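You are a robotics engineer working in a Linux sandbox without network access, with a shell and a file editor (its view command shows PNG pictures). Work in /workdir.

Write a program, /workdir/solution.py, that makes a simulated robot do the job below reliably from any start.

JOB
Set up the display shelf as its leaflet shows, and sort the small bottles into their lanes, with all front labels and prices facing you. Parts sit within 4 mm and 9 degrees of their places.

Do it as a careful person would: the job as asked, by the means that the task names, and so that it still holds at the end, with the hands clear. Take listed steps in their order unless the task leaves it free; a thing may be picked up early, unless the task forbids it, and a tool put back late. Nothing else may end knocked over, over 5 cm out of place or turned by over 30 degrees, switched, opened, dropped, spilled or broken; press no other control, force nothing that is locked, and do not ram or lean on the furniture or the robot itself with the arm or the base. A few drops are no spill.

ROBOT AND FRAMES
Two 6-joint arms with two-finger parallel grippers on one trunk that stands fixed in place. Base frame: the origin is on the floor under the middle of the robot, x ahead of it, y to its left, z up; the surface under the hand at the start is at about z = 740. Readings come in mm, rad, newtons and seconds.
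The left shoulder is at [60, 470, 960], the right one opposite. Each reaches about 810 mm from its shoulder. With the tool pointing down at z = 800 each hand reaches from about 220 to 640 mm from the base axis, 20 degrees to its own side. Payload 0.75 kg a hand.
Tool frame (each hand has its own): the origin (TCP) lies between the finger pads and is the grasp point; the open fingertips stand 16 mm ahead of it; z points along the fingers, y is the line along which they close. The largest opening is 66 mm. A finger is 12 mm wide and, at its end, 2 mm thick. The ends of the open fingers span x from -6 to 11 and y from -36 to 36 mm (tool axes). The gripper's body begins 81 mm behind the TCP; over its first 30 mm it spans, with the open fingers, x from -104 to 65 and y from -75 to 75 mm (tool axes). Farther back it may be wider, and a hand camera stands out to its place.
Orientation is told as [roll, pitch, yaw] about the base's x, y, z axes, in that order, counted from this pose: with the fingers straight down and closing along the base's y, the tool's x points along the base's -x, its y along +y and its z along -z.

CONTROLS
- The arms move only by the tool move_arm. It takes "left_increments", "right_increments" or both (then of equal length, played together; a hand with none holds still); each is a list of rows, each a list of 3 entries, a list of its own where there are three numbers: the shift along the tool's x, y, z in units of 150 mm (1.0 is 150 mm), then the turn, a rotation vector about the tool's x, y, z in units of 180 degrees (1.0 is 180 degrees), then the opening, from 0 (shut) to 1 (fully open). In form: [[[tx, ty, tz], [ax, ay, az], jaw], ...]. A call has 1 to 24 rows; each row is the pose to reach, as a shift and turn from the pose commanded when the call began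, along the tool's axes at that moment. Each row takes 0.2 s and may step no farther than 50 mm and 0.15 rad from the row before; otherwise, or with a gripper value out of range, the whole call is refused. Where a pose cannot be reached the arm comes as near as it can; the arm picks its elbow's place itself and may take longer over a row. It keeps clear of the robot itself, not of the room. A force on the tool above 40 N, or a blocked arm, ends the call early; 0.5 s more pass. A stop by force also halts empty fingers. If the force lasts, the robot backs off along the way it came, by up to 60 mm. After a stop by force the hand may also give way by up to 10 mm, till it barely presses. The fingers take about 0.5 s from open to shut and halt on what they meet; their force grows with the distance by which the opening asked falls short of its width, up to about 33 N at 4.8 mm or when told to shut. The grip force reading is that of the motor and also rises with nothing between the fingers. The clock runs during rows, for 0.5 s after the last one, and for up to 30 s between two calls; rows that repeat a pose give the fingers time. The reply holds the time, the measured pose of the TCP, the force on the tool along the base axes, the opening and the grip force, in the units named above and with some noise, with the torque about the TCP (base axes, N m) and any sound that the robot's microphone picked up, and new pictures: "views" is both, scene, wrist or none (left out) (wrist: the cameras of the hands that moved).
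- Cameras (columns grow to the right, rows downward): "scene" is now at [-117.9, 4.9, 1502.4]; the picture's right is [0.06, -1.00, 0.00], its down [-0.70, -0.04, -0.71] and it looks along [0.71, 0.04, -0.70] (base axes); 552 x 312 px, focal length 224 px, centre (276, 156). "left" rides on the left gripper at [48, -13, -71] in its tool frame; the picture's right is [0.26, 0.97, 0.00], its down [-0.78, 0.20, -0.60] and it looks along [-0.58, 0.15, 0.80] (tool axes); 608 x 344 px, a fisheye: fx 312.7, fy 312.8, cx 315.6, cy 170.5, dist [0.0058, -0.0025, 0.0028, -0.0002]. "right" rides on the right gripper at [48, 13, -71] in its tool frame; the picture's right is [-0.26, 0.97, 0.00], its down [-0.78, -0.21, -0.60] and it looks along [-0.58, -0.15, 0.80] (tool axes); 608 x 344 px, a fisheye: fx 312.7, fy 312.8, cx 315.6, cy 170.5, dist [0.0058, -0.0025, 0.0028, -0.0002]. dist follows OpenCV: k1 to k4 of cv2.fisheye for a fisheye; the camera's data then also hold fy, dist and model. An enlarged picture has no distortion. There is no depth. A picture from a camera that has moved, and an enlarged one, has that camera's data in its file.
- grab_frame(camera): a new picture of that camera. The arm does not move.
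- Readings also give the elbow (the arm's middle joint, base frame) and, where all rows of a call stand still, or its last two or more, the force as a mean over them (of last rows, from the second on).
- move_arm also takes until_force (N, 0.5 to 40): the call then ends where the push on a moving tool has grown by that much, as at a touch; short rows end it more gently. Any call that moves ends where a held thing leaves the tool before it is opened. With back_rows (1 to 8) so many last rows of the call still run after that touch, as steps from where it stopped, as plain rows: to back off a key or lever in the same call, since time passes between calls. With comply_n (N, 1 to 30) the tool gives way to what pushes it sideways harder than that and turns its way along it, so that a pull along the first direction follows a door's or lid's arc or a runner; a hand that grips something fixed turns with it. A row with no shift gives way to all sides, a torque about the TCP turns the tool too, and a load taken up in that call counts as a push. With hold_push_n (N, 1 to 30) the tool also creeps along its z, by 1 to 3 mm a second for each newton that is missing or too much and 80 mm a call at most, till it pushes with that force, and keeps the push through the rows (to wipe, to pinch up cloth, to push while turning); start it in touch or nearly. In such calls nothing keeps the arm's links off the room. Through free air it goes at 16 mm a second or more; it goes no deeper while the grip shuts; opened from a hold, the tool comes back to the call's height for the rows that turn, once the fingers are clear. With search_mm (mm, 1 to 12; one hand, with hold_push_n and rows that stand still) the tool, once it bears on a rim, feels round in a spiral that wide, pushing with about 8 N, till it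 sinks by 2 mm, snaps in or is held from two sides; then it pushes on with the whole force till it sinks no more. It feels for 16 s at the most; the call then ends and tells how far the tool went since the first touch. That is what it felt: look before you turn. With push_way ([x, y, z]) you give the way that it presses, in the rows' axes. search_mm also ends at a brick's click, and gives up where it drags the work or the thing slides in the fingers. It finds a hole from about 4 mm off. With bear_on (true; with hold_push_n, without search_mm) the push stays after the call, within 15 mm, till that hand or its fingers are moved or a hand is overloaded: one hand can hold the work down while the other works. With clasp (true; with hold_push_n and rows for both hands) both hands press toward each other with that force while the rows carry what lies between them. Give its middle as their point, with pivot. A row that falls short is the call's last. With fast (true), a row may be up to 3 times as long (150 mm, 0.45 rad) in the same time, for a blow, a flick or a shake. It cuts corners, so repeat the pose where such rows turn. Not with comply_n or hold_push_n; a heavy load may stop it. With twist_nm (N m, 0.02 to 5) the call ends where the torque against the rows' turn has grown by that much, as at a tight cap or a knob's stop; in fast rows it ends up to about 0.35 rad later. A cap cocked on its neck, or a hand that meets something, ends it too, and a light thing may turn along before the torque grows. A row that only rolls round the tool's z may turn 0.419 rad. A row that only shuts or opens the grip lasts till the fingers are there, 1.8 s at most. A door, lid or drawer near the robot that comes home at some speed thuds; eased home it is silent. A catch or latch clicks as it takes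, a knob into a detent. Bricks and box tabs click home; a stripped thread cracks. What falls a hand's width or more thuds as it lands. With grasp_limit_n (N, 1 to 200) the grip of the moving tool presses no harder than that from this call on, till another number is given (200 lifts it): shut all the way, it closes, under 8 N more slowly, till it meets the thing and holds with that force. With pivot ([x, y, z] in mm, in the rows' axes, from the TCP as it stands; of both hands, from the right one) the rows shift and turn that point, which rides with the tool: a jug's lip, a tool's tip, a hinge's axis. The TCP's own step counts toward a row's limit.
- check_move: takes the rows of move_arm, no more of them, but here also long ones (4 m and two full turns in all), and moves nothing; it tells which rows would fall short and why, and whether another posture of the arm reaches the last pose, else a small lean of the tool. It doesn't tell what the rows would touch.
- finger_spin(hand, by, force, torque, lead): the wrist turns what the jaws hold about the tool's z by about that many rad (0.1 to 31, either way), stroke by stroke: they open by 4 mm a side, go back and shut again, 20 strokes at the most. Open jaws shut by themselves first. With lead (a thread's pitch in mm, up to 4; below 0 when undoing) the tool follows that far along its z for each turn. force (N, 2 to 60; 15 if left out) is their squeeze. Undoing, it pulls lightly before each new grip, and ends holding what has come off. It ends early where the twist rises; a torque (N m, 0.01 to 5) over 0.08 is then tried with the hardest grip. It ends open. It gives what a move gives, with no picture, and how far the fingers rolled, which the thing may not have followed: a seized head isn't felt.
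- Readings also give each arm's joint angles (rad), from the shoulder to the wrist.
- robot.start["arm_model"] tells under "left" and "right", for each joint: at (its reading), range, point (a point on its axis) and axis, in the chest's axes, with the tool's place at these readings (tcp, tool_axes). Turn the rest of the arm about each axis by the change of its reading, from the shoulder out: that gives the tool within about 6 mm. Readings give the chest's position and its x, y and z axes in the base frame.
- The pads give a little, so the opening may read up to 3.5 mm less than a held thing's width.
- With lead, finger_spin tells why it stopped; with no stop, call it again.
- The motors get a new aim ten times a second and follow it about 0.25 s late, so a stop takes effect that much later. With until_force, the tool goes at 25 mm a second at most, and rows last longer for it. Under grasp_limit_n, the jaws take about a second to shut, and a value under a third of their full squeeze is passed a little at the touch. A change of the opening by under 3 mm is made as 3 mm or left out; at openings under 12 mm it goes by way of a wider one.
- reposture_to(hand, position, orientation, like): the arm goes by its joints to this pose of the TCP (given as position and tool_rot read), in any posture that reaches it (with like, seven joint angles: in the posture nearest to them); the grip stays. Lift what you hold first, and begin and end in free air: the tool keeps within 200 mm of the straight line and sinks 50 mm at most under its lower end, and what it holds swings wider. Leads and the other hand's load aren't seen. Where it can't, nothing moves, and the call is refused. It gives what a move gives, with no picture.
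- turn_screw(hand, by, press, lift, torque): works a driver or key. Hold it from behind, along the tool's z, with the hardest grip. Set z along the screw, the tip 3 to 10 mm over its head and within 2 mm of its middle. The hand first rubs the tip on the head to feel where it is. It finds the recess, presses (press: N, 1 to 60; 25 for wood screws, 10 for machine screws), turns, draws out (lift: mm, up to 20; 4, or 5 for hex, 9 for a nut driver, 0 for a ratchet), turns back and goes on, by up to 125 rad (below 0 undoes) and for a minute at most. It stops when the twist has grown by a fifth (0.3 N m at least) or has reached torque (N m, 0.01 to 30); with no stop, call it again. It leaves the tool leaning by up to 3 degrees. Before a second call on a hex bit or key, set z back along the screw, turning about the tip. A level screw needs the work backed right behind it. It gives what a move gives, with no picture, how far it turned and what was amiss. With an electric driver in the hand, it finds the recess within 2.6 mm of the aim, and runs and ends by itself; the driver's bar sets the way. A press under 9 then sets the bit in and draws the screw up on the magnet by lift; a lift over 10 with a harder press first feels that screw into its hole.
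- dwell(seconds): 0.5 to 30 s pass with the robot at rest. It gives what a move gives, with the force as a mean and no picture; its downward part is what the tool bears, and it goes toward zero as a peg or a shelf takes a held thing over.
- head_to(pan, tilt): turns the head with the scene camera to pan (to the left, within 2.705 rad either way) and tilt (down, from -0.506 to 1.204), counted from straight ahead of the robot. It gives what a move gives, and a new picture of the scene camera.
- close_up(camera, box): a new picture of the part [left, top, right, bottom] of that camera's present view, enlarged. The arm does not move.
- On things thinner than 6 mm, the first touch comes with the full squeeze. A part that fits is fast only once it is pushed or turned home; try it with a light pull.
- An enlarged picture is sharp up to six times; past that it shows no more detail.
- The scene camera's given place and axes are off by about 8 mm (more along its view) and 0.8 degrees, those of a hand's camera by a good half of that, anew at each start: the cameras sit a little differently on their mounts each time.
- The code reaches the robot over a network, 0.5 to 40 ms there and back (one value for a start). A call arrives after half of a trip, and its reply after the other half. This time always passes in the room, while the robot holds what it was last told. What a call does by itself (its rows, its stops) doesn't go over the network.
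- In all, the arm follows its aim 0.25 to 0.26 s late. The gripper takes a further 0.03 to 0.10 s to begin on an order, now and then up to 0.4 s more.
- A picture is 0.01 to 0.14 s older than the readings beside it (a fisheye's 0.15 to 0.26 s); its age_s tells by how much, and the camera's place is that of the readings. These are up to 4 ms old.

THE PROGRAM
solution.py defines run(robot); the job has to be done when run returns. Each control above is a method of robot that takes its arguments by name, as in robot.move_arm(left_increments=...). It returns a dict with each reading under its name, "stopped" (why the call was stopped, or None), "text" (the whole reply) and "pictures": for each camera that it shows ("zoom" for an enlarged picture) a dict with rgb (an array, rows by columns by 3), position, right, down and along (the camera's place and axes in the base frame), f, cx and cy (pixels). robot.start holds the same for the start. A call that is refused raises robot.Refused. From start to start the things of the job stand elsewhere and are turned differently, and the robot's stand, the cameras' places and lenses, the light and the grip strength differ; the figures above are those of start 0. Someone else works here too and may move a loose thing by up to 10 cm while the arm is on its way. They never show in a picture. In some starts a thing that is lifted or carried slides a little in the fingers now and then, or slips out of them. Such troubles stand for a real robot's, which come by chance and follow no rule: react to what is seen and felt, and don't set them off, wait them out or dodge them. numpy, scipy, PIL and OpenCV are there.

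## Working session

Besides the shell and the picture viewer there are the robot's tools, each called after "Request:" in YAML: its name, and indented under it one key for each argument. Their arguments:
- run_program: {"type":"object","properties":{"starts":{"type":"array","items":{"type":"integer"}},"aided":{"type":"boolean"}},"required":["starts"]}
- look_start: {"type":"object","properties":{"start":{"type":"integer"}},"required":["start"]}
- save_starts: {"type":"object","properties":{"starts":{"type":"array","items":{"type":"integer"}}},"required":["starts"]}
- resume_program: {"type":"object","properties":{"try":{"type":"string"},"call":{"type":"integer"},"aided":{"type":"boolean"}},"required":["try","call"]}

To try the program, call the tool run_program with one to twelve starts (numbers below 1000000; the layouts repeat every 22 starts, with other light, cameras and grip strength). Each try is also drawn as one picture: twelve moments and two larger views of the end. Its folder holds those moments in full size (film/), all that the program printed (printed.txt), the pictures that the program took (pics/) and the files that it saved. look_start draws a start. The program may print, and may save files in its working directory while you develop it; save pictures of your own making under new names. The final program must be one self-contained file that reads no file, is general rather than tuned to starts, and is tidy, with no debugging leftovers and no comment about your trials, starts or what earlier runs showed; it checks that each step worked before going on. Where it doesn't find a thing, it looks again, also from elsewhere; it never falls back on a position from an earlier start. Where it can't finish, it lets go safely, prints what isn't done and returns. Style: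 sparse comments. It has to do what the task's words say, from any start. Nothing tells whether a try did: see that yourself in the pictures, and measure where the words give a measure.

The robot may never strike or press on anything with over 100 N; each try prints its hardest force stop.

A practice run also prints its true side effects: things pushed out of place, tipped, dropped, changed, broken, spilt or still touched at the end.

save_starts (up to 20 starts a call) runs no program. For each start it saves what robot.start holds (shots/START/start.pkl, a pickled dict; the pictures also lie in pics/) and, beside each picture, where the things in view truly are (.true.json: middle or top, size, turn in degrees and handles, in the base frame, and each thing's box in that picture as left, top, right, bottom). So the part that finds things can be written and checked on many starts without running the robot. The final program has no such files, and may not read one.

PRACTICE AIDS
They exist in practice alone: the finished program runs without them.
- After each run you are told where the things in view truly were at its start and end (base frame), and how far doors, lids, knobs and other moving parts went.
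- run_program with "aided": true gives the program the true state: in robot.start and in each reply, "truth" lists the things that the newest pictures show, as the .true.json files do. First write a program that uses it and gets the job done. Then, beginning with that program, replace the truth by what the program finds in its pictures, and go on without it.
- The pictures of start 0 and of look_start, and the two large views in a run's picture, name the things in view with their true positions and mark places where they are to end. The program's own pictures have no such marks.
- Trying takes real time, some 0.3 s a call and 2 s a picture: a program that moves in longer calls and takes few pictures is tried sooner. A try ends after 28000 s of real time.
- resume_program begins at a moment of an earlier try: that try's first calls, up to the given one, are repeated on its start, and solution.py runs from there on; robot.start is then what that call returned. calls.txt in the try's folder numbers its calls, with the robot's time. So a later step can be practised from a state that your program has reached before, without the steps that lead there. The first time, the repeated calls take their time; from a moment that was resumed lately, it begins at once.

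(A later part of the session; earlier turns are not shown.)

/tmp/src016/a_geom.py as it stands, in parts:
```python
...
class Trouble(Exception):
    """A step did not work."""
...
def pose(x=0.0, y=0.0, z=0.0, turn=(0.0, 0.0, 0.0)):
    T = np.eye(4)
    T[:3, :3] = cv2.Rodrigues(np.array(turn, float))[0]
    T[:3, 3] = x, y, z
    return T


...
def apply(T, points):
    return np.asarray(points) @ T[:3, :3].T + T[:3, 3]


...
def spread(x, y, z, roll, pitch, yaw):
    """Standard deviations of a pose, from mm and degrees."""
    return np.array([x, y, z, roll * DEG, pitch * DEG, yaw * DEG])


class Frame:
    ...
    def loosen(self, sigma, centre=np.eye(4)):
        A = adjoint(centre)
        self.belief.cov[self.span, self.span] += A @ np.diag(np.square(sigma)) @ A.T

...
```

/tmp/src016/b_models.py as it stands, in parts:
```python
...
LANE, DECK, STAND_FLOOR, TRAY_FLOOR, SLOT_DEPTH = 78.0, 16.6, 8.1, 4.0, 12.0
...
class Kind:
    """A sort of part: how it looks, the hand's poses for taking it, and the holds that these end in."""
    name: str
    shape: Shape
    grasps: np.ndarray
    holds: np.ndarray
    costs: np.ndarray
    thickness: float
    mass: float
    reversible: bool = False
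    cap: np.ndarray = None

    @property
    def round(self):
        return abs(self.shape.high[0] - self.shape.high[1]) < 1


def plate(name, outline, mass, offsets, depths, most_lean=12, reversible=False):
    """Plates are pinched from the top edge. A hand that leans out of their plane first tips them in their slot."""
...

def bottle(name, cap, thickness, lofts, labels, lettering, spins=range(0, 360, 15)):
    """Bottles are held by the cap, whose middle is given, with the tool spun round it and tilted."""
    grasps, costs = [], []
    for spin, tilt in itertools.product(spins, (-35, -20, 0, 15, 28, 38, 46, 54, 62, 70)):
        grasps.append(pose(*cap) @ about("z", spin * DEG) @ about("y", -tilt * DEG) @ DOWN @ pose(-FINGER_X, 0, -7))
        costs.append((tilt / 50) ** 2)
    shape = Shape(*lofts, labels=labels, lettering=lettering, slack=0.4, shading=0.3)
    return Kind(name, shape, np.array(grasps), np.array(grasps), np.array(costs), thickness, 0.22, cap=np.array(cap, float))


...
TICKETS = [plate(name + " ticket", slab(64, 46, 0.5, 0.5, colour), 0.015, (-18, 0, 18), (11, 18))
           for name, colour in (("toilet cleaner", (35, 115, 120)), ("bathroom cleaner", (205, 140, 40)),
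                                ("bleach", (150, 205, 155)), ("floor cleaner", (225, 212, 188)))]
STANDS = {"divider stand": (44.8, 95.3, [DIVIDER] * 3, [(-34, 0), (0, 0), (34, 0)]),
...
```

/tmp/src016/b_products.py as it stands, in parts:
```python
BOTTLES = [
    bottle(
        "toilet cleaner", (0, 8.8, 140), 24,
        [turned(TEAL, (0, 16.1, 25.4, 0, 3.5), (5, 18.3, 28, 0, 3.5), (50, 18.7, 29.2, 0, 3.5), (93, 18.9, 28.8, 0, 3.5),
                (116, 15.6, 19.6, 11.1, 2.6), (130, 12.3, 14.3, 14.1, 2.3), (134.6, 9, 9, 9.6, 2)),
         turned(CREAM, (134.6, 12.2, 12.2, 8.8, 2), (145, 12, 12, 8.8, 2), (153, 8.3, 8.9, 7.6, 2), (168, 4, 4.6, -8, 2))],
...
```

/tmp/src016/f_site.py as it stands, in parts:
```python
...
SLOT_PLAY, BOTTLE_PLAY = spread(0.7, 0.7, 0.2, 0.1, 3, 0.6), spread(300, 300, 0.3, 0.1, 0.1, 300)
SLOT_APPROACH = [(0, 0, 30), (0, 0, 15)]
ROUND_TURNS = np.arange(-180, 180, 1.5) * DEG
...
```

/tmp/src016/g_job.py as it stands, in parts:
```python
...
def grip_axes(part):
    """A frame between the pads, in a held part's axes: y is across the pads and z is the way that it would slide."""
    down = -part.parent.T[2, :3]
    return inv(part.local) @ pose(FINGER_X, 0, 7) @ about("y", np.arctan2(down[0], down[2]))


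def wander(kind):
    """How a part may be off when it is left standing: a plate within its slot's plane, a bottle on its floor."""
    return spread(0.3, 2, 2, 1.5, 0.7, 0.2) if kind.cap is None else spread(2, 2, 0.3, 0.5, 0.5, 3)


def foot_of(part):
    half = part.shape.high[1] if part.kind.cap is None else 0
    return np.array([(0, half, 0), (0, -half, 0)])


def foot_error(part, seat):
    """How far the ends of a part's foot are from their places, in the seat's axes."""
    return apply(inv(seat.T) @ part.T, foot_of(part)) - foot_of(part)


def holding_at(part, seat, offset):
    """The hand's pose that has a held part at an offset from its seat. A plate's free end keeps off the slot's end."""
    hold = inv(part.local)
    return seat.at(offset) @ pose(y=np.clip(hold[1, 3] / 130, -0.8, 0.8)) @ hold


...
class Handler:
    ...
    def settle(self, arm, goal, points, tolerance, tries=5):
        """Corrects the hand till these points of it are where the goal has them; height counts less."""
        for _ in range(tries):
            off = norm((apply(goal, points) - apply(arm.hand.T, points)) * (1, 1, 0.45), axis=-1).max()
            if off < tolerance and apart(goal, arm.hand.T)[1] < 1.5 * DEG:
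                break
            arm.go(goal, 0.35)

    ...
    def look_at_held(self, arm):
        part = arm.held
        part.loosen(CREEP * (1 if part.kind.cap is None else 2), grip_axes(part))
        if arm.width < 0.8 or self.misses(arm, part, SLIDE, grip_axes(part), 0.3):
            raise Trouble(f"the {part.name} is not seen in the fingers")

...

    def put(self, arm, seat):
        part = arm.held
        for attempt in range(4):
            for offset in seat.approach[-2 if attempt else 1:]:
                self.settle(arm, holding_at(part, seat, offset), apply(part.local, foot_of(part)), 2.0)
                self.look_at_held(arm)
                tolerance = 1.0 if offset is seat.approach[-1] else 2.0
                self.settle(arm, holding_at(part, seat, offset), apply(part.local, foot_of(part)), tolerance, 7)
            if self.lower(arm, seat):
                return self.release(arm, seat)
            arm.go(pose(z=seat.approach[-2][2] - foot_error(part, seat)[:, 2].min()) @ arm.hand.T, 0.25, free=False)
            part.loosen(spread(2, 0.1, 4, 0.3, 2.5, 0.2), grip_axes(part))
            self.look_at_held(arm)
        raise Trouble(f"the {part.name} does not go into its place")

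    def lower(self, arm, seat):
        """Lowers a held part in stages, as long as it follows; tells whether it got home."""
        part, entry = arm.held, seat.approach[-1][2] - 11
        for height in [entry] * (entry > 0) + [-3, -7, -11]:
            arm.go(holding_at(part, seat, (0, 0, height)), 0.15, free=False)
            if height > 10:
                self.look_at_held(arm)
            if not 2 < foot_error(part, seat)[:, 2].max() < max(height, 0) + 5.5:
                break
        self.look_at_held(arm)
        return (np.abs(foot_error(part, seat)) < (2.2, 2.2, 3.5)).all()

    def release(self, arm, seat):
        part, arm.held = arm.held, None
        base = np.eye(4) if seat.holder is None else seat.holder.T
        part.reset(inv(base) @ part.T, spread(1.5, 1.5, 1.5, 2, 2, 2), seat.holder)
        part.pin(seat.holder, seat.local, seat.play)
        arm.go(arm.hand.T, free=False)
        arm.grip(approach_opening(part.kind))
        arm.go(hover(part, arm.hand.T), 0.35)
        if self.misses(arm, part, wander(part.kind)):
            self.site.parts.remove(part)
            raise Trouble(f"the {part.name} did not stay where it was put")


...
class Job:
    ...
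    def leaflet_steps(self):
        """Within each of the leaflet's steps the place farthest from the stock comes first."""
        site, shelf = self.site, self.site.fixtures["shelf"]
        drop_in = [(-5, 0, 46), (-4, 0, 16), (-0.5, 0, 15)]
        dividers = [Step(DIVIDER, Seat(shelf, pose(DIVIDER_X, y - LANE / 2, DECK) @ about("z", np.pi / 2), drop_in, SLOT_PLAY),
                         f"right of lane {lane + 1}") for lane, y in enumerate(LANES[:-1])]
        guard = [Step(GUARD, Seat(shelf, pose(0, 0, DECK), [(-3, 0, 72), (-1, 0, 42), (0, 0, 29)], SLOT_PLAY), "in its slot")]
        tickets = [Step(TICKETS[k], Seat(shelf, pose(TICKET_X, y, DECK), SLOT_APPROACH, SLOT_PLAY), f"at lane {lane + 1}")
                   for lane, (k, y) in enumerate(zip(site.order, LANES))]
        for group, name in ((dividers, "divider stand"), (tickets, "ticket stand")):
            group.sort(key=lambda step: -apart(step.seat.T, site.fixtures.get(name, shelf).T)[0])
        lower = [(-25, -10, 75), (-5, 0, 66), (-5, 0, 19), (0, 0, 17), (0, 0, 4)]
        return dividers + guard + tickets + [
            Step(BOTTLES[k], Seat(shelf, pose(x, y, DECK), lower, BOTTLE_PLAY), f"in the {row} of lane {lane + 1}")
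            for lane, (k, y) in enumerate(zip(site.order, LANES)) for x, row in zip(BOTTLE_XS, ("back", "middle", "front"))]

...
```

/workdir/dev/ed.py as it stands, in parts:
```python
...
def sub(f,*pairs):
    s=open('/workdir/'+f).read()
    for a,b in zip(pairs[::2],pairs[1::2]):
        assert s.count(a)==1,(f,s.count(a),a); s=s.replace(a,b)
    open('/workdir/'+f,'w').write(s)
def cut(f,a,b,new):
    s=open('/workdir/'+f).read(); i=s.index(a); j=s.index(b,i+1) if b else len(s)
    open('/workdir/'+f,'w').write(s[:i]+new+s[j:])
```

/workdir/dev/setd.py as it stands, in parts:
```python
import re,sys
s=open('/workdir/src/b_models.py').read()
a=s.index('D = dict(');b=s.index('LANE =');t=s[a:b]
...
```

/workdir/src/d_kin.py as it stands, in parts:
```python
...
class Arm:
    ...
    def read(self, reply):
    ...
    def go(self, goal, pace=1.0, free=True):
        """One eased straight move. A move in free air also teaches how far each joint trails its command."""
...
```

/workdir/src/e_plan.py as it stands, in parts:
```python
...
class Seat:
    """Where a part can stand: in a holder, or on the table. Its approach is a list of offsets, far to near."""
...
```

```bash
cd /workdir && cat src/c_vision.py src/c_wide.py
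```

```text
# ---------------------------------------------------------------- fitting models to pictures

def log_colour(rgb):
    return np.log(rgb + np.float32(14))


class Shot:
    """An enlarged picture, and the frame of the camera that took it."""

    def __init__(self, picture, camera):
        self.rgb = np.asarray(picture["rgb"], np.float32)
        self.f, self.centre = picture["f"], np.array([picture["cx"], picture["cy"]]) - 0.5
        self.size = np.array(self.rgb.shape[1::-1])
        self.camera, self.smooth = camera, cv2.GaussianBlur(self.rgb, (0, 0), 0.7)

    def pixels(self, points):
        return points[..., :2] / np.maximum(points[..., 2:], 1.0) * self.f + self.centre

    def inside(self, pixels, margin=3):
        return ((pixels > margin) & (pixels < self.size - 1 - margin)).all(-1)

    def colours(self, pixels, image=None):
        image, flat = self.rgb if image is None else image, np.float32(pixels).reshape(1, -1, 2)
        found = [cv2.remap(image, flat[:, first:first + 30000], None, cv2.INTER_LINEAR, borderMode=cv2.BORDER_REPLICATE)
                 for first in range(0, flat.shape[1], 30000)]
        return np.hstack(found).reshape(*pixels.shape[:-1], 3)

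    def cast(self, pixels, bodies):
        """What the models show at these pixels: depth, colour (nan if unknown) and the body's index."""
        eye = self.camera.T
        rays = np.c_[(pixels - self.centre) / self.f, np.ones(len(pixels))]
        depth = (TABLE_Z - 3 - eye[2, 3]) / np.minimum(rays @ eye[2, :3], -0.01)
        on_table = (np.abs(apply(eye, rays * depth[:, None])[:, :2] - (470, 60)) < (310, 540)).all(1)
        colour = np.where(on_table[:, None], np.array(WOOD, float), np.nan)
        owner = np.full(len(pixels), -1)
        u, v = pixels.T
        for index, (shape, T) in enumerate(bodies):
            seen = inv(eye) @ T
            boxes = apply(seen, shape.boxes)
            flat = self.pixels(boxes)
            low, high = flat.min(1), flat.max(1)
            near = boxes[..., 2].min(1) < 1
            low[near], high[near] = -1e5, 1e5
            shown = np.flatnonzero((boxes[..., 2].max(1) > 1) & (high > 0).all(1) & (low < self.size).all(1))
            origin = inv(seen)[:3, 3]
            for k in shown:
                at = np.flatnonzero((u > low[k, 0]) & (u < high[k, 0]) & (v > low[k, 1]) & (v < high[k, 1]))
                if not len(at):
                    continue
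                normals, offsets, paint = shape.solids[k]
                slope = rays[at] @ (seen[:3, :3] @ normals.T) + 1e-12
                reach = (offsets - normals @ origin) / slope
                entries = np.where(slope < 0, reach, -1e9)
                entry = entries.max(1)
                hit = (entry < np.where(slope > 0, reach, 1e9).min(1)) & (entry > 12) & (entry < depth[at])
                at = at[hit]
                depth[at], owner[at] = entry[hit], index
                colour[at] = np.nan if paint is None else paint
                if shape.patches:
                    colour[at] = shape.printed(origin + rays[at] @ seen[:3, :3] * depth[at, None], paint)
                rise = (normals @ T[2, :3])[entries[hit].argmax(1)]
                colour[at] *= (0.64 + np.maximum(0.36 * rise, 0.2 * rise))[:, None]
        return depth, colour, owner

    def surface(self, bodies):
        """Points of the first body, in its own axes, that show clear of its outline, and their log colours."""
        shape, T = bodies[0]
        seen = inv(self.camera.T) @ T
        box = self.pixels(apply(seen, shape.corners)).clip(0, self.size - 1)
        step, scale = np.ptp(box, axis=0).max() / 120 + 0.01, self.f / norm(seen[:3, 3])
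        grid = np.stack(np.meshgrid(*(np.arange(a, b + step, step) for a, b in zip(box.min(0), box.max(0)))), -1)
        depth, _, owner = (a.reshape(*grid.shape[:2], -1) for a in self.cast(grid.reshape(-1, 2), bodies))
        shown = distance_transform_edt(np.pad(owner[..., 0] == 0, 1))[1:-1, 1:-1] * step > 2 * scale
        points = apply(inv(seen), np.dstack([(grid - self.centre) / self.f * depth, depth]))
        colours = self.colours(grid, cv2.GaussianBlur(self.rgb, (0, 0), max(0.6 * scale, 0.5)))
        return points[shown], log_colour(colours[shown])


class Outline:
    """Points on the visible edges of some bodies, with the change of colour expected across each."""

    def __init__(self, shot, targets, bodies, gap=5.0, most=900):
        self.shot, self.bodies, parts = shot, bodies, []
        self.shades = np.unique(np.float32([-1, 1]) * min(shape.shading for shape, _ in targets))[:, None, None]
        for index, (shape, T) in enumerate(targets):
            seen = inv(shot.camera.T) @ T
            ends, faces = apply(seen, shape.edges[:, :2]), shape.edges[:, 2:] @ seen[:3, :3].T
            facing = (faces * ends.mean(1, keepdims=True)).sum(2) < 0
            ends = ends[((facing[:, 0] != facing[:, 1]) | (shape.creases & facing[:, 0])) & (ends[..., 2].max(1) > 15)]
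            length = np.minimum(norm(np.diff(shot.pixels(ends), axis=1)[:, 0], axis=1), 900)
            count = np.where(length > 2 * gap, 2 * (length / 2 / gap) ** 0.7, length / gap)
            count = np.diff(np.floor(np.r_[0, np.cumsum(count)])).astype(int)
            edge = np.repeat(np.arange(len(ends)), count)
            share = (np.arange(len(edge)) - (np.cumsum(count) - count)[edge] + 0.7) / (count[edge] + 0.4)
            along = ends[edge, 1] - ends[edge, 0]
            parts.append(np.c_[ends[edge, 0] + along * share[:, None], unit(along), np.full(len(edge), index)])
        rows = np.vstack(parts)
        rows = rows[(rows[:, 2] > 15) & shot.inside(shot.pixels(rows[:, :3]))]
        rows = rows[np.random.default_rng(0).permutation(len(rows))[:3 * most]]
        self.points, self.target = rows[:, :3], rows[:, 6].astype(int)
        self.pixels = shot.pixels(self.points)
        self.normals = unit(shot.pixels(self.points + rows[:, 3:6]) - self.pixels) @ [[0, 1], [-1, 0]]
        self.change, nearest = self.expected(0.8, slice(None))
        depth = self.points[:, 2]
        keep = np.flatnonzero((norm(self.change, axis=1) > 0.22) & (nearest > depth - 5 - 6 * depth / shot.f))[:most]
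        for field in ("points", "target", "pixels", "normals", "change"):
            setattr(self, field, getattr(self, field)[keep])

    def expected(self, width, some):
        pixels, sides = np.tile(self.pixels[some], (2, 1)), np.vstack([self.normals[some], -self.normals[some]])
        depth, colour, _ = self.shot.cast(pixels + sides * width, self.bodies)
        unknown = np.isnan(colour[:, 0])
        if unknown.any():
            colour[unknown] = self.shot.colours((pixels + sides * (width + 8))[unknown], self.shot.smooth)
        tone = log_colour(colour).reshape(2, -1, 3)
        return (tone[0] - tone[1]) * ~unknown.reshape(2, -1, 1).all(0), depth.reshape(2, -1).min(0)

    def motion(self, twists):
        """The points' shifts in the camera's axes for each direction of the state."""
        own = twists[self.target]
        return own[:, :3] + np.cross(own[:, 3:], self.points[:, :, None], axis=1)

    def across(self, motion):
        """The same, as pixels across the edges."""
        rays = self.points[:, :2] / self.points[:, 2:]
        flat = (motion[:, :2] - rays[:, :, None] * motion[:, 2:]) * (self.shot.f / self.points[:, 2, None, None])
        return (flat * self.normals[:, :, None]).sum(1)

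    def search(self, motion):
        """Coarse-to-fine random search of the prior; gives some good, distinct states."""
        rng, some = np.random.default_rng(1), slice(0, 260)
        across = self.across(motion)
        power = across.T @ across / len(across)
        width = np.clip(np.sqrt(np.trace(power)) / 2.5, 1.5, 20)
        states = rng.normal(size=(2500 if width > 3 else 600, len(power))) * 1.2
        states[0] = 0
        tone = log_colour(self.shot.rgb)
        points, motion = self.points[some].astype(np.float32), motion[some].astype(np.float32)
        while True:
            image = cv2.GaussianBlur(tone, (0, 0), width * 0.5)
            change = self.expected(width, some)[0] if width > 1.5 else self.change[some]
            gauge = (change / (norm(change, axis=1, keepdims=True) ** 2 + 0.1)).astype(np.float32)
            side = self.normals[some] * width
            scatter = np.linalg.cholesky(inv(2 * np.eye(len(power)) + power / (0.6 * width) ** 2))
            for scale in (1.0, 0.6, 0.6):
                shifts = (states.astype(np.float32) @ motion.reshape(-1, len(power)).T).reshape(len(states), -1, 3)
                pixels = self.shot.pixels(points + shifts)
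                step = self.shot.colours(pixels + side, image) - self.shot.colours(pixels - side, image)
                match = np.tanh(2 * np.einsum("knc,nc->kn", step, gauge)).sum(1)
                score = match / max((norm(change, axis=1) > 0.2).sum(), 30) - 0.003 * (states ** 2).sum(1)
                best = distinct(states[np.argsort(-score)[:200]], power, 0.5 * width, 24)
                parents = best[(len(best) * rng.random(500) ** 2).astype(int)]
                states = np.vstack([best, parents + scale * rng.normal(size=parents.shape) @ scatter.T])
            if width <= 1.5:
                return distinct(best, power, 1.5, 4)
            width = max(width / 2, 1.5)

    def measure(self, pixels, reach):
        """The offset across each edge, from these pixels to the picture's edge, and how clear that is."""
        steps = np.arange(-reach - 2, reach + 2.01, 0.5)
        strip = self.shot.colours(pixels[:, None] + self.normals[:, None] * steps[:, None], self.shot.smooth)
        changes = self.change + self.shades
        lines = (strip * (unit(changes) / (strip.mean(1) + 14))[:, :, None]).sum(3)
        slope = (lines[..., 4:] - lines[..., :-4]).max(0)
        left, mid, right = slope[:, :-2], slope[:, 1:-1], slope[:, 2:]
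        clarity = np.clip((mid - 0.025) / (0.22 * norm(changes, axis=2).min(0).clip(0.22, 1.5)[:, None]), 0, None)
        merit = np.where((mid >= left) & (mid > right), clarity / (1 + clarity), 0)
        merit *= np.exp(-0.5 * (steps[3:-3] / reach) ** 2)
        at = np.arange(len(pixels)), merit.argmax(1)
        fine = 0.25 * (right[at] - left[at]) / np.maximum(2 * mid[at] - left[at] - right[at], 1e-6)
        weight = np.minimum(clarity[at], 1) * (merit[at] > 0.15) * self.shot.inside(pixels)
        return steps[3:-3][at[1]] + np.clip(fine, -0.25, 0.25), weight

    def refine(self, motion, state, prior, slack, reaches):
        """Robust least squares from a state; gives it, its information and each point's agreement."""
        across = self.across(motion)
        noise = np.hypot(0.35, slack[self.target] * self.shot.f / self.points[:, 2])
        worth = np.minimum(40 / np.bincount(self.target)[self.target], 0.35) / noise ** 2
        for reach in reaches:
            offset, weight = self.measure(self.shot.pixels(self.points + motion @ state), reach)
            aim = offset + across @ state
            for tolerance in (reach, reach / 2, reach / 4):
                agree = weight / (1 + ((aim - across @ state) / np.maximum(tolerance, 2 * noise)) ** 2) ** 2
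                weighted = across.T * agree * worth
                information = np.eye(len(state)) + weighted @ across
                state = np.linalg.solve(information, weighted @ aim + prior)
        return state, information, weight * np.exp(-0.5 * ((aim - across @ state) / (0.6 + 1.5 * noise)) ** 2)


def distinct(states, power, gap, most):
    spots = states @ np.linalg.cholesky(power + 1e-9 * np.eye(len(power)))
    free, chosen = np.ones(len(states), bool), []
    while free.any() and len(chosen) < most:
        chosen.append(free.argmax())
        free &= norm(spots - spots[chosen[-1]], axis=1) > gap
    return states[chosen]


def fit(shot, things, bodies, least):
    """Fits things to a picture and, if that share of their edges agrees, takes it into the estimate.

    bodies() lists all that may show. Gives the share that agrees, less a toll for a surprising fit,
    or None if too little is in view.
    """
    belief, camera = shot.camera.belief, shot.camera
    scale = np.array([1, 1, 1, 200, 200, 200])[:, None]
    rows = np.array([adjoint(inv(camera.T)) @ (thing.jacobian() - camera.jacobian()) for thing in things])
    basis = belief.basis(np.vstack(rows * scale))
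    twists, slack = rows @ basis, np.array([thing.shape.slack for thing in things])
    before = [frame.local for frame in belief.frames]
    total, share = np.zeros(basis.shape[1]), None
    for lap in range(3):
        outline = Outline(shot, [(thing.shape, thing.T) for thing in things], bodies())
        if len(outline.points) < 14 or not len(total):
            share = None
            break
        motion = outline.motion(twists)
        starts = [0 * total] + ([] if lap else list(outline.search(motion)))
        tries = [outline.refine(motion, start, -total, slack, (3, 2) if lap else (4, 2.5)) for start in starts]
        step, information, agree = max(tries, key=lambda t: t[2].mean() - 0.003 * ((t[0] + total) ** 2).sum())
        belief.shift(basis @ step)
        total, share = total + step, agree.mean()
        if lap and np.abs(outline.across(motion) @ step).mean() < 0.5:
            break
    if share is not None and share >= least:
        belief.cov -= basis @ (np.eye(len(total)) - inv(information)) @ basis.T
    else:
        for frame, local in zip(belief.frames, before):
            frame.local = local
    return share and share - np.clip(0.003 * (total @ total - len(total)), 0, 0.15)


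def unshaded(values, points, level=0.0):
    """Values at points of a surface, less their mean and their smooth trend; level keeps some of the mean."""
    trends = np.c_[np.ones(len(points)), (points - points.mean(0)) / 20]
    return values - values @ trends @ inv(trends.T @ trends + len(points) * np.diag([level, 0.1, 0.1, 0.1])) @ trends.T


def colour_misfit(shape, points, tone):
    low = points[:, 2] < 118
    if low.sum() < 30:
        return 0.3
    misses = tone[low] - log_colour(shape.printed(points[low], shape.lofts[0][1]))
    misses += (unshaded(misses.mean(1), points[low], 0.03) - misses.mean(1))[:, None]
    return np.log1p((misses ** 2).mean(1) / 0.1).mean()


def label_odds(shape, points, tone, turns):
    """How likely each further turn of a round bottle is, by the lettering round it."""
    band = (points[:, 2] > shape.patches[0][2] + 2.5) & (points[:, 2] < shape.patches[0][3] - 3)
    points, cells = points[band], len(np.unique(points[band] // 5, axis=0))
    if cells < 15:
        return np.ones(len(turns))
    seen = unshaded(tone[band].mean(1), points)
    wanted = [log_colour(shape.printed(apply(about("z", -turn), points), BLACK)).mean(1) for turn in turns]
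    wanted = unshaded(np.array(wanted), points)
    gain = np.clip(wanted @ seen / ((wanted ** 2).sum(1) + 1e-9), 0.6, 1.4)
    misfits = ((seen - gain[:, None] * wanted) ** 2).mean(1) + 0.002
    return (misfits.min() / misfits) ** (cells / 6)


# ---------------------------------------------------------------- finding things anywhere on the table

def likeness(rgb, colour, leeway=1.0):
    wanted = log_colour(np.asarray(colour, np.float32))
    miss = log_colour(rgb) - wanted
    tint = miss.std(-1) / (0.045 + 0.3 * wanted.std(-1))
    return np.exp(-0.5 * (tint ** 2 + (miss.mean(-1) / 0.4) ** 2) / leeway ** 2)


def balanced(rgb):
    """The picture as it would be with the table in its usual colour."""
    sample, gain = rgb[::4, ::4].reshape(-1, 3), np.ones(3)
    for leeway in (0.6, 0.5, 0.4, 0.4, 0.4):
        gain = WOOD / np.average(sample + 1, axis=0, weights=likeness(sample * gain, WOOD, leeway) + 1e-9)
    return (rgb * gain.clip(0.55, 1.8)).astype(np.float32)


def detect(shot, shape, rests, most):
    """Places on the table where the picture has the edges of a shape in one of its resting poses, best first."""
    eye, stress = shot.camera.T, np.float32(np.eye(3) - 0.2)
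    ray = eye[:3, :3] @ np.r_[(shot.size / 2 - shot.centre) / shot.f, 1]
    middle = (eye[:3, 3] + ray * (TABLE_Z - eye[2, 3]) / min(ray[2], -0.3)).clip((350, -250, 0), (520, 370, 0))
    grid = np.mgrid[160:860:5, -650:800:5, 0:1].reshape(3, -1).T
    grid = grid[shot.inside(shot.pixels(apply(inv(eye), grid + (0, 0, TABLE_Z))))]
    width = 3 * shot.f / norm(eye[:3, 3] - middle - (0, 0, TABLE_Z))
    tone, found = cv2.GaussianBlur(log_colour(shot.rgb) @ stress, (0, 0), width / 2), []
    for rest in rests:
        body = [(shape, pose(*middle) @ rest)]
        outline = Outline(shot, body, body, gap=2.0, most=200)
        if len(outline.points) < 14 or not len(grid):
            continue
        change, places = np.float32(outline.expected(width, slice(None))[0] @ stress), grid
        change /= norm(change, axis=1, keepdims=True) + 0.1
        for count, kept in ((14, 6000), (45, 500), (200, 100)):
            pixels = shot.pixels(outline.points[:count, None] + (places - middle) @ eye[:3, :3]).astype(np.float32)
            side = np.float32(outline.normals[:count, None] * width)
            step = shot.colours(pixels + side, tone) - shot.colours(pixels - side, tone)
            scores = ((step @ change[:count, :, None])[..., 0] / np.sqrt(step ** 2 @ np.ones(3, np.float32) + 0.02)).mean(0)
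            order = np.argsort(-scores)[:kept]
            places = places[order]
        found += [(score, pose(*place) @ rest) for score, place in zip(scores[order], places)]
    chosen = []
    for score, T in sorted(found, key=lambda entry: -entry[0]):
        if len(chosen) < most and all(norm(T[:2, 3] - other[:2, 3]) > 25 for _, other in chosen):
            chosen.append((score, T))
    return chosen
```

```bash
cd /workdir/dev && cat > /tmp/e1.py <<'EOF'
from ed import *
cut('src/g_job.py', "    def put(self, arm, seat):", "    def release(self, arm, seat):", '''    def put(self, arm, seat):
        """Lines a held part up and lowers it. A plate that does not go in is tried a little along its slot."""
        part = arm.held
        for attempt, along in enumerate((0, 1.5, -1.5, 3, -3)):
            shift = np.abs(seat.local[:3, 1]) * along * part.kind.flat
            for offset in seat.approach[-2 if attempt else 1:]:
                self.line_up(arm, seat, shift + offset, 2.0)
                self.look_at_held(arm)
                self.line_up(arm, seat, shift + offset, 1.0 if offset is seat.approach[-1] else 2.0)
            if self.lower(arm, seat, shift):
                return self.release(arm, seat)
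            arm.go(pose(z=seat.approach[-2][2] - foot_error(part, seat)[:, 2].min()) @ arm.hand.T, 0.25, free=False)
            part.loosen(spread(0.7, 0.1, 2, 0.3, 2.5, 0.2), grip_axes(part))
            self.look_at_held(arm)
        raise Trouble(f"the {part.name} does not go into its place")

    def line_up(self, arm, seat, offset, tolerance):
        part = arm.held
        self.settle(arm, holding_at(part, seat, offset), apply(part.local, foot_of(part)), tolerance, 7)

    def lower(self, arm, seat, shift):
        """Lowers a held part in stages till it holds the hand back; tells whether it then is home."""
        part, left, aim = arm.held, seat.approach[-1][2], 0
        for _ in range(7):
            aim = max(left - 12, min(aim - 4, -4))
            goal = holding_at(part, seat, shift + (0, 0, aim))
            arm.go(goal, 0.15, free=False)
            lag = (arm.hand.T - goal)[2, 3]
            if aim > 10:
                self.look_at_held(arm)
            left = foot_error(part, seat)[:, 2].mean()
            if lag > 10.5 or (lag > 3 and left < (5 if part.kind.flat else 2)):
                break
        self.look_at_held(arm)
        return (np.abs(foot_error(part, seat)) < ((3.5, 7, 5.5) if part.kind.flat else (1.8, 1.8, 3.5))).all()

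''')
sub('src/b_models.py', '''    @property
    def round(self):''', '''    @property
    def flat(self):
        return self.cap is None

    @property
    def round(self):''',
"    cap: np.ndarray = None\n", "    cap: np.ndarray = None\n    origin: tuple = (0, 0)\n",
'''def bottle(name, cap, thickness, lofts, labels, lettering, spins=range(0, 360, 15)):
    """Bottles are held by the cap, whose middle is given, with the tool spun round it and tilted."""''',
'''def bottle(name, origin, cap, thickness, lofts, labels, lettering, spins=range(0, 360, 15)):
    """Bottles are held by the cap, with the tool spun round it and tilted. The origin is told from the middle."""''',
"0.22, cap=np.array(cap, float))", "0.22, False, np.array(cap), origin)")
sub('src/b_products.py', '"toilet cleaner", (', '"toilet cleaner", (-1.0, -0.5), (', '"bathroom cleaner", (', '"bathroom cleaner", (-1.2, -0.3), (',
 '"bleach", (', '"bleach", (-0.2, 0), (', '"floor cleaner", (', '"floor cleaner", (-0.5, 0.3), (')
sub('src/f_site.py', "SLOT_APPROACH = [(0, 0, 30), (0, 0, 15)]", "SLOT_APPROACH = [(0, 0, 30), (0, 0, 17)]")
sub('src/g_job.py', "Seat(shelf, pose(x, y, DECK), lower, BOTTLE_PLAY)", "Seat(shelf, pose(x, y, DECK) @ pose(*BOTTLES[k].origin), lower, BOTTLE_PLAY)")
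import re
for f in ('e_plan','f_site','g_job'):
    p='/workdir/src/%s.py'%f; s=open(p).read()
    s=re.sub(r'(\S*kind)\.cap is not None', r'not \1.flat', s); s=s.replace('kind.cap is None','kind.flat'); open(p,'w').write(s)
EOF
python3 /tmp/e1.py 2>&1 || PYTHONPATH=. python3 /tmp/e1.py; cd /workdir; grep -n "\.flat" src/*.py | cut -c1-140; cat dev/ps.sh; cat dev/plansim.py; cat dev/fake.py; du -sh runs; df -h /workdir | tail -1
```

```text
Traceback (most recent call last):
  File "/tmp/e1.py", line 1, in <module>
    from ed import *
ModuleNotFoundError: No module named 'ed'
src/c_vision.py:45:            shown = np.flatnonzero((boxes[..., 2].max(1) > 1) & (high > 0).all(1) & (low < self.size).all(1))
src/c_vision.py:48:                at = np.flatnonzero((u > low[k, 0]) & (u < high[k, 0]) & (v > low[k, 1]) & (v < high[k, 1]))
src/c_vision.py:106:        keep = np.flatnonzero((norm(self.change, axis=1) > 0.22) & (nearest > depth - 5 - 6 * depth / shot.f))[:most]
src/e_plan.py:107:    return kind.thickness + (11 + 2 * round(abs(grasp[0, 3])) if kind.flat else 24)
src/e_plan.py:120:    closing = finger_shape(opening if kind.flat else kind.thickness + 8)
src/e_plan.py:155:    places = [(part.T, grasps, (0, 30) if kind.flat else (0, 48))]
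src/e_plan.py:184:            same = choice - k + np.flatnonzero((poses == poses[k]).all((1, 2)))
src/g_job.py:16:    return spread(0.3, 2, 2, 1.5, 0.7, 0.2) if kind.flat else spread(2, 2, 0.3, 0.5, 0.5, 3)
src/g_job.py:20:    half = part.shape.high[1] if part.kind.flat else 0
src/g_job.py:43:    if kind.flat:
src/g_job.py:151:        part.loosen(spread(1, 0.6, 1, 0.7, 1.5, 0.4 if kind.flat else 1.5), inv(part.local))
src/g_job.py:157:        part.loosen(CREEP * (1 if part.kind.flat else 2), grip_axes(part))
src/g_job.py:179:            shift = np.abs(seat.local[:3, 1]) * along * part.kind.flat
src/g_job.py:206:            if lag > 10.5 or (lag > 3 and left < (5 if part.kind.flat else 2)):
src/g_job.py:209:        return (np.abs(foot_error(part, seat)) < ((3.5, 7, 5.5) if part.kind.flat else (1.8, 1.8, 3.5))).all()
src/g_job.py:287:        if not part.kind.flat:
cd /workdir/dev; for k in 0 1; do python3 -c "
from plansim import *
for n in range($k,22,2): sim(n,$1)" > o$k.txt 2>&1 & done; wait; sort -n o0.txt o1.txt
from snap import *
import lib
class Fake:
    def __init__(s,start): s.start=start
    def head_to(s,**k): return dict(pictures={})
def frame2(a,b):
    d=unit((a-b)[:2]); return pose(*b[:2],0)@about('z',np.arctan2(-d[0],d[1]))
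_d=pickle.load(open('/workdir/runs/014_start5/snap/581.pkl','rb'))
_R=[(n,T) for n,T in _d['things'] if n in [b.name for b in BOTTLES] and T[1,3]<0]
_a=min(_R,key=lambda e:norm(e[1][:2,3]-(527,-119)))[1];_b=min(_R,key=lambda e:norm(e[1][:2,3]-(530,-207)))[1]
_R=[(n,inv(frame2(_a[:3,3],_b[:3,3]))@T) for n,T in _R]
import json
def build(n,off=(0,0)):
    st=pickle.load(open(f'/workdir/shots/{n}/start.pkl','rb')); job=Job(Fake(st)); s=job.site; B=s.belief
    tr=json.load(open(glob.glob(f'/workdir/shots/{n}/pics/*scene*.true.json')[0])); tr=tr if isinstance(tr,list) else tr['things']
    P=[pose(*np.add(t['centre'][:2],off),TABLE_Z)@about('z',(t['yaw']+90)*DEG) for t in tr]; c=np.array([T[:3,3] for T in P]); Z=np.zeros(6)
    def fix(name,T,shape): s.fixtures[name]=Frame(B,T,Z,None,shape,name)
    def part(k,T): s.parts.append(Part(B,k,T,Z)); s.parts[-1].doubt=.05
    def at(p,T): T=T.copy();T[:3,3]=p;return T
    for name,T in (('divider stand',P[1]),('guard stand',P[3]),('ticket stand',at(c[4:8].mean(0),P[4]))): fix(name,T,stand_shape(*STANDS[name]))
    for k,T in zip(STOCK[:8],P): part(k,pose(z=STAND_FLOOR)@T)
    for t,T in zip(tr[8:14],P[8:14]): part([b for b in BOTTLES if b.name in t['name']][0],pose(z=4)@T)
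    F=frame2(c[14],c[15])
    for nm,T in _R: part(KINDS[nm],F@T)
    L=at(c[8:14].mean(0),frame2(c[8],c[10])); R=at(np.r_[np.mean([p.T[:2,3] for p in s.parts[-6:]],0),TABLE_Z],F)
    fix('tray 1',L,TRAY);fix('tray 2',R,TRAY)
    x=408+45*(n in (0,12,15,18))+off[0]; y=(L[1,3]+R[1,3])/2-15
    fix('shelf',pose(x,y,TABLE_Z),SHELF); fix('leaflet',pose(x+290,c[3,1],TABLE_Z),LEAFLET)
    s.order=[0,1,2,3]; s.bare=np.array(list(itertools.product(range(230,351,20),range(-300,301,20),[TABLE_Z])))
    job.steps=job.leaflet_steps(); return job
def length(path): return sum(apart(a,b)[0]+130*apart(a,b)[1] for a,b in zip(path,path[1:]))
def sim(n,upto=20,first=0,off=(0,0)):
    job=build(n,off); s=job.site; out=[]; t=time.process_time(); here={a:a.rest for a in s.arms}; tot=0
    for i,step in enumerate(job.steps[:upto]):
        w=''
        for k in range(4*(i>=first)):
            parts=[p for p in job.loose() if p.kind is step.kind]
            hop=min(filter(None,(job.plan(step,p) for p in parts)),key=lambda h:h.cost,default=None)
            if not hop: w+='!!'; break
            a,p=hop.arm,hop.part
            for o in s.arms:
                if o is not a: here[o]=o.rest
            fs=finger_shape(approach_opening(p.kind,hop.grasp)).skin
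            for m in (18,10,5,0):
                path=m and find_path(a,here[a],hover(p,p.T@hop.grasp),fs,Relief(s.things()),m)
                if path: break
            w+=a.side[0]+{18:'',10:"'",5:'"',0:'?'}[m]+'%d'%round(np.degrees(np.arccos(-hop.grasp[2,2]))/10)
            if p.kind is GUARD or p.kind.cap is None and abs(hop.grasp[2,1])>.01: w+='(%d,%d)'%(hop.grasp[1,3],np.degrees(np.arcsin(abs(hop.grasp[2,1]))))
            p.local=hop.seat.T; here[a]=hover(p,p.T@inv(pinched(p.kind,inv(hop.grasp)))); tot+=1
            if step.met_by(p): step.part=p; break
        if not step.part: step.part=[p for p in job.loose() if p.kind is step.kind][0]; step.part.local=step.seat.T
        out.append(w)
    print(n,'y%d'%s.fixtures['shelf'].T[1,3],' '.join(out),'| %d %.0fs'%(tot,time.process_time()-t),flush=True)
if __name__=='__main__':
    for n in sys.argv[1:]: sim(int(n))
from lib import *
class Fake:
    def __init__(s,run):
        s.d=d=pickle.load(open(f'/workdir/runs/{run}/tiles.pkl','rb')); s.start=d['start']; L=d['lens']; s.n=0
        s.f=L['f']*5.5; s.c=np.array([L['cx'],L['cy']])*5.5-.5; J=np.full((1716,3036,3),np.nan,np.float32)
        for rgb,f,c in d['tiles'][::-1]:
            k=s.f/f; P=cv2.warpAffine(rgb.astype(np.float32),np.c_[np.eye(2)*k,s.c-c*k],J.shape[1::-1],flags=cv2.INTER_CUBIC,borderValue=3*[np.nan]); b=np.isfinite(J+P)
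            J=np.where(np.isnan(J),P*(J[b].sum()+1)/(P[b].sum()+1),J)
        s.J=J[tuple(distance_transform_edt(np.isnan(J[...,0]),return_indices=True)[1])]
    def head_to(s,**k): return dict(pictures=dict(scene=s.d['lens']))
    def close_up(s,camera,box):
        s.n+=1;L=s.d['lens']; z=552/(box[2]-box[0]); f=L['f']*z; c=(np.array([L['cx'],L['cy']])-box[:2])*z; k=f/s.f
        return dict(pictures=dict(zoom=dict(rgb=cv2.warpAffine(s.J,np.c_[np.eye(2)*k,c-.5-s.c*k],(552,312)).clip(0,255),f=f,cx=c[0],cy=c[1])))
def site_of(run):
    r=Fake(run); site=Site(r)
    for a in site.arms: a.read(r.d['last'])
    return r,site
if __name__=='__main__':
  verbose='v' in sys.argv
  if verbose:
    _f=fit
    last=[0];_d=detect
    def detect(*a,**k):
        r=_d(*a,**k); print('\nDET',' '.join('%.2f(%d,%d)'%(s,T[0,3],T[1,3]) for s,T in r[:7]),end=''); return r
    def fit(shot,things,bodies,least):
        a=things[0].name[:4]+'(%d,%d)'%tuple(things[0].T[:2,3]); r=_f(shot,things,bodies,least)
        print(('; '+a if a!=last[0] else '')+' %d'%((r or 0)*100),end=''); last[0]=a; return r
  import lib; lib.fit=fit; lib.detect=detect
  for S in sys.argv[1:]:
    if S=='v': continue
    r,site=site_of('012_start'+S); t=time.time(); o=site.overview(); ok=site.search(o)
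    print(S,ok,list(site.fixtures),len(site.parts),'lacks',{k.name for k in STOCK if site.lacks(k)},'order',site.order,'bare',len(site.bare),'pics',r.n,'%.0fs'%(time.time()-t))
    E=[]
    for t in r.start['truth']:
        p=min(site.parts,key=lambda p:norm(apply(p.T,(0,0,p.shape.high[2]/2))-t['centre']))
        E.append(np.r_[apply(p.T,(0,0,p.shape.high[2]/2))-t['centre'],(yaw_of(p.T)/DEG-t['yaw'])%(180 if p.kind.reversible else 360)-90])
        if p.name not in t['name']: print('WRONG',p.name,t['name'])
    print(np.array(E).T[[0,1,3]].round().astype(int)); print([(p.name[:3],round(yaw_of(p.T)/DEG),round(p.doubt/DEG)) for p in site.parts if p.kind.cap is not None and (p.T[1,3]<0 or p.kind.round)])
    cv2.imwrite(f'/workdir/m{S}.png',overlay(o,[*site.fixtures.values(),*site.parts],site.bodies(site.camera),1.6)[...,::-1])
3.8G	runs
/dev/vda        252G  5.4G   76G   7% /
```

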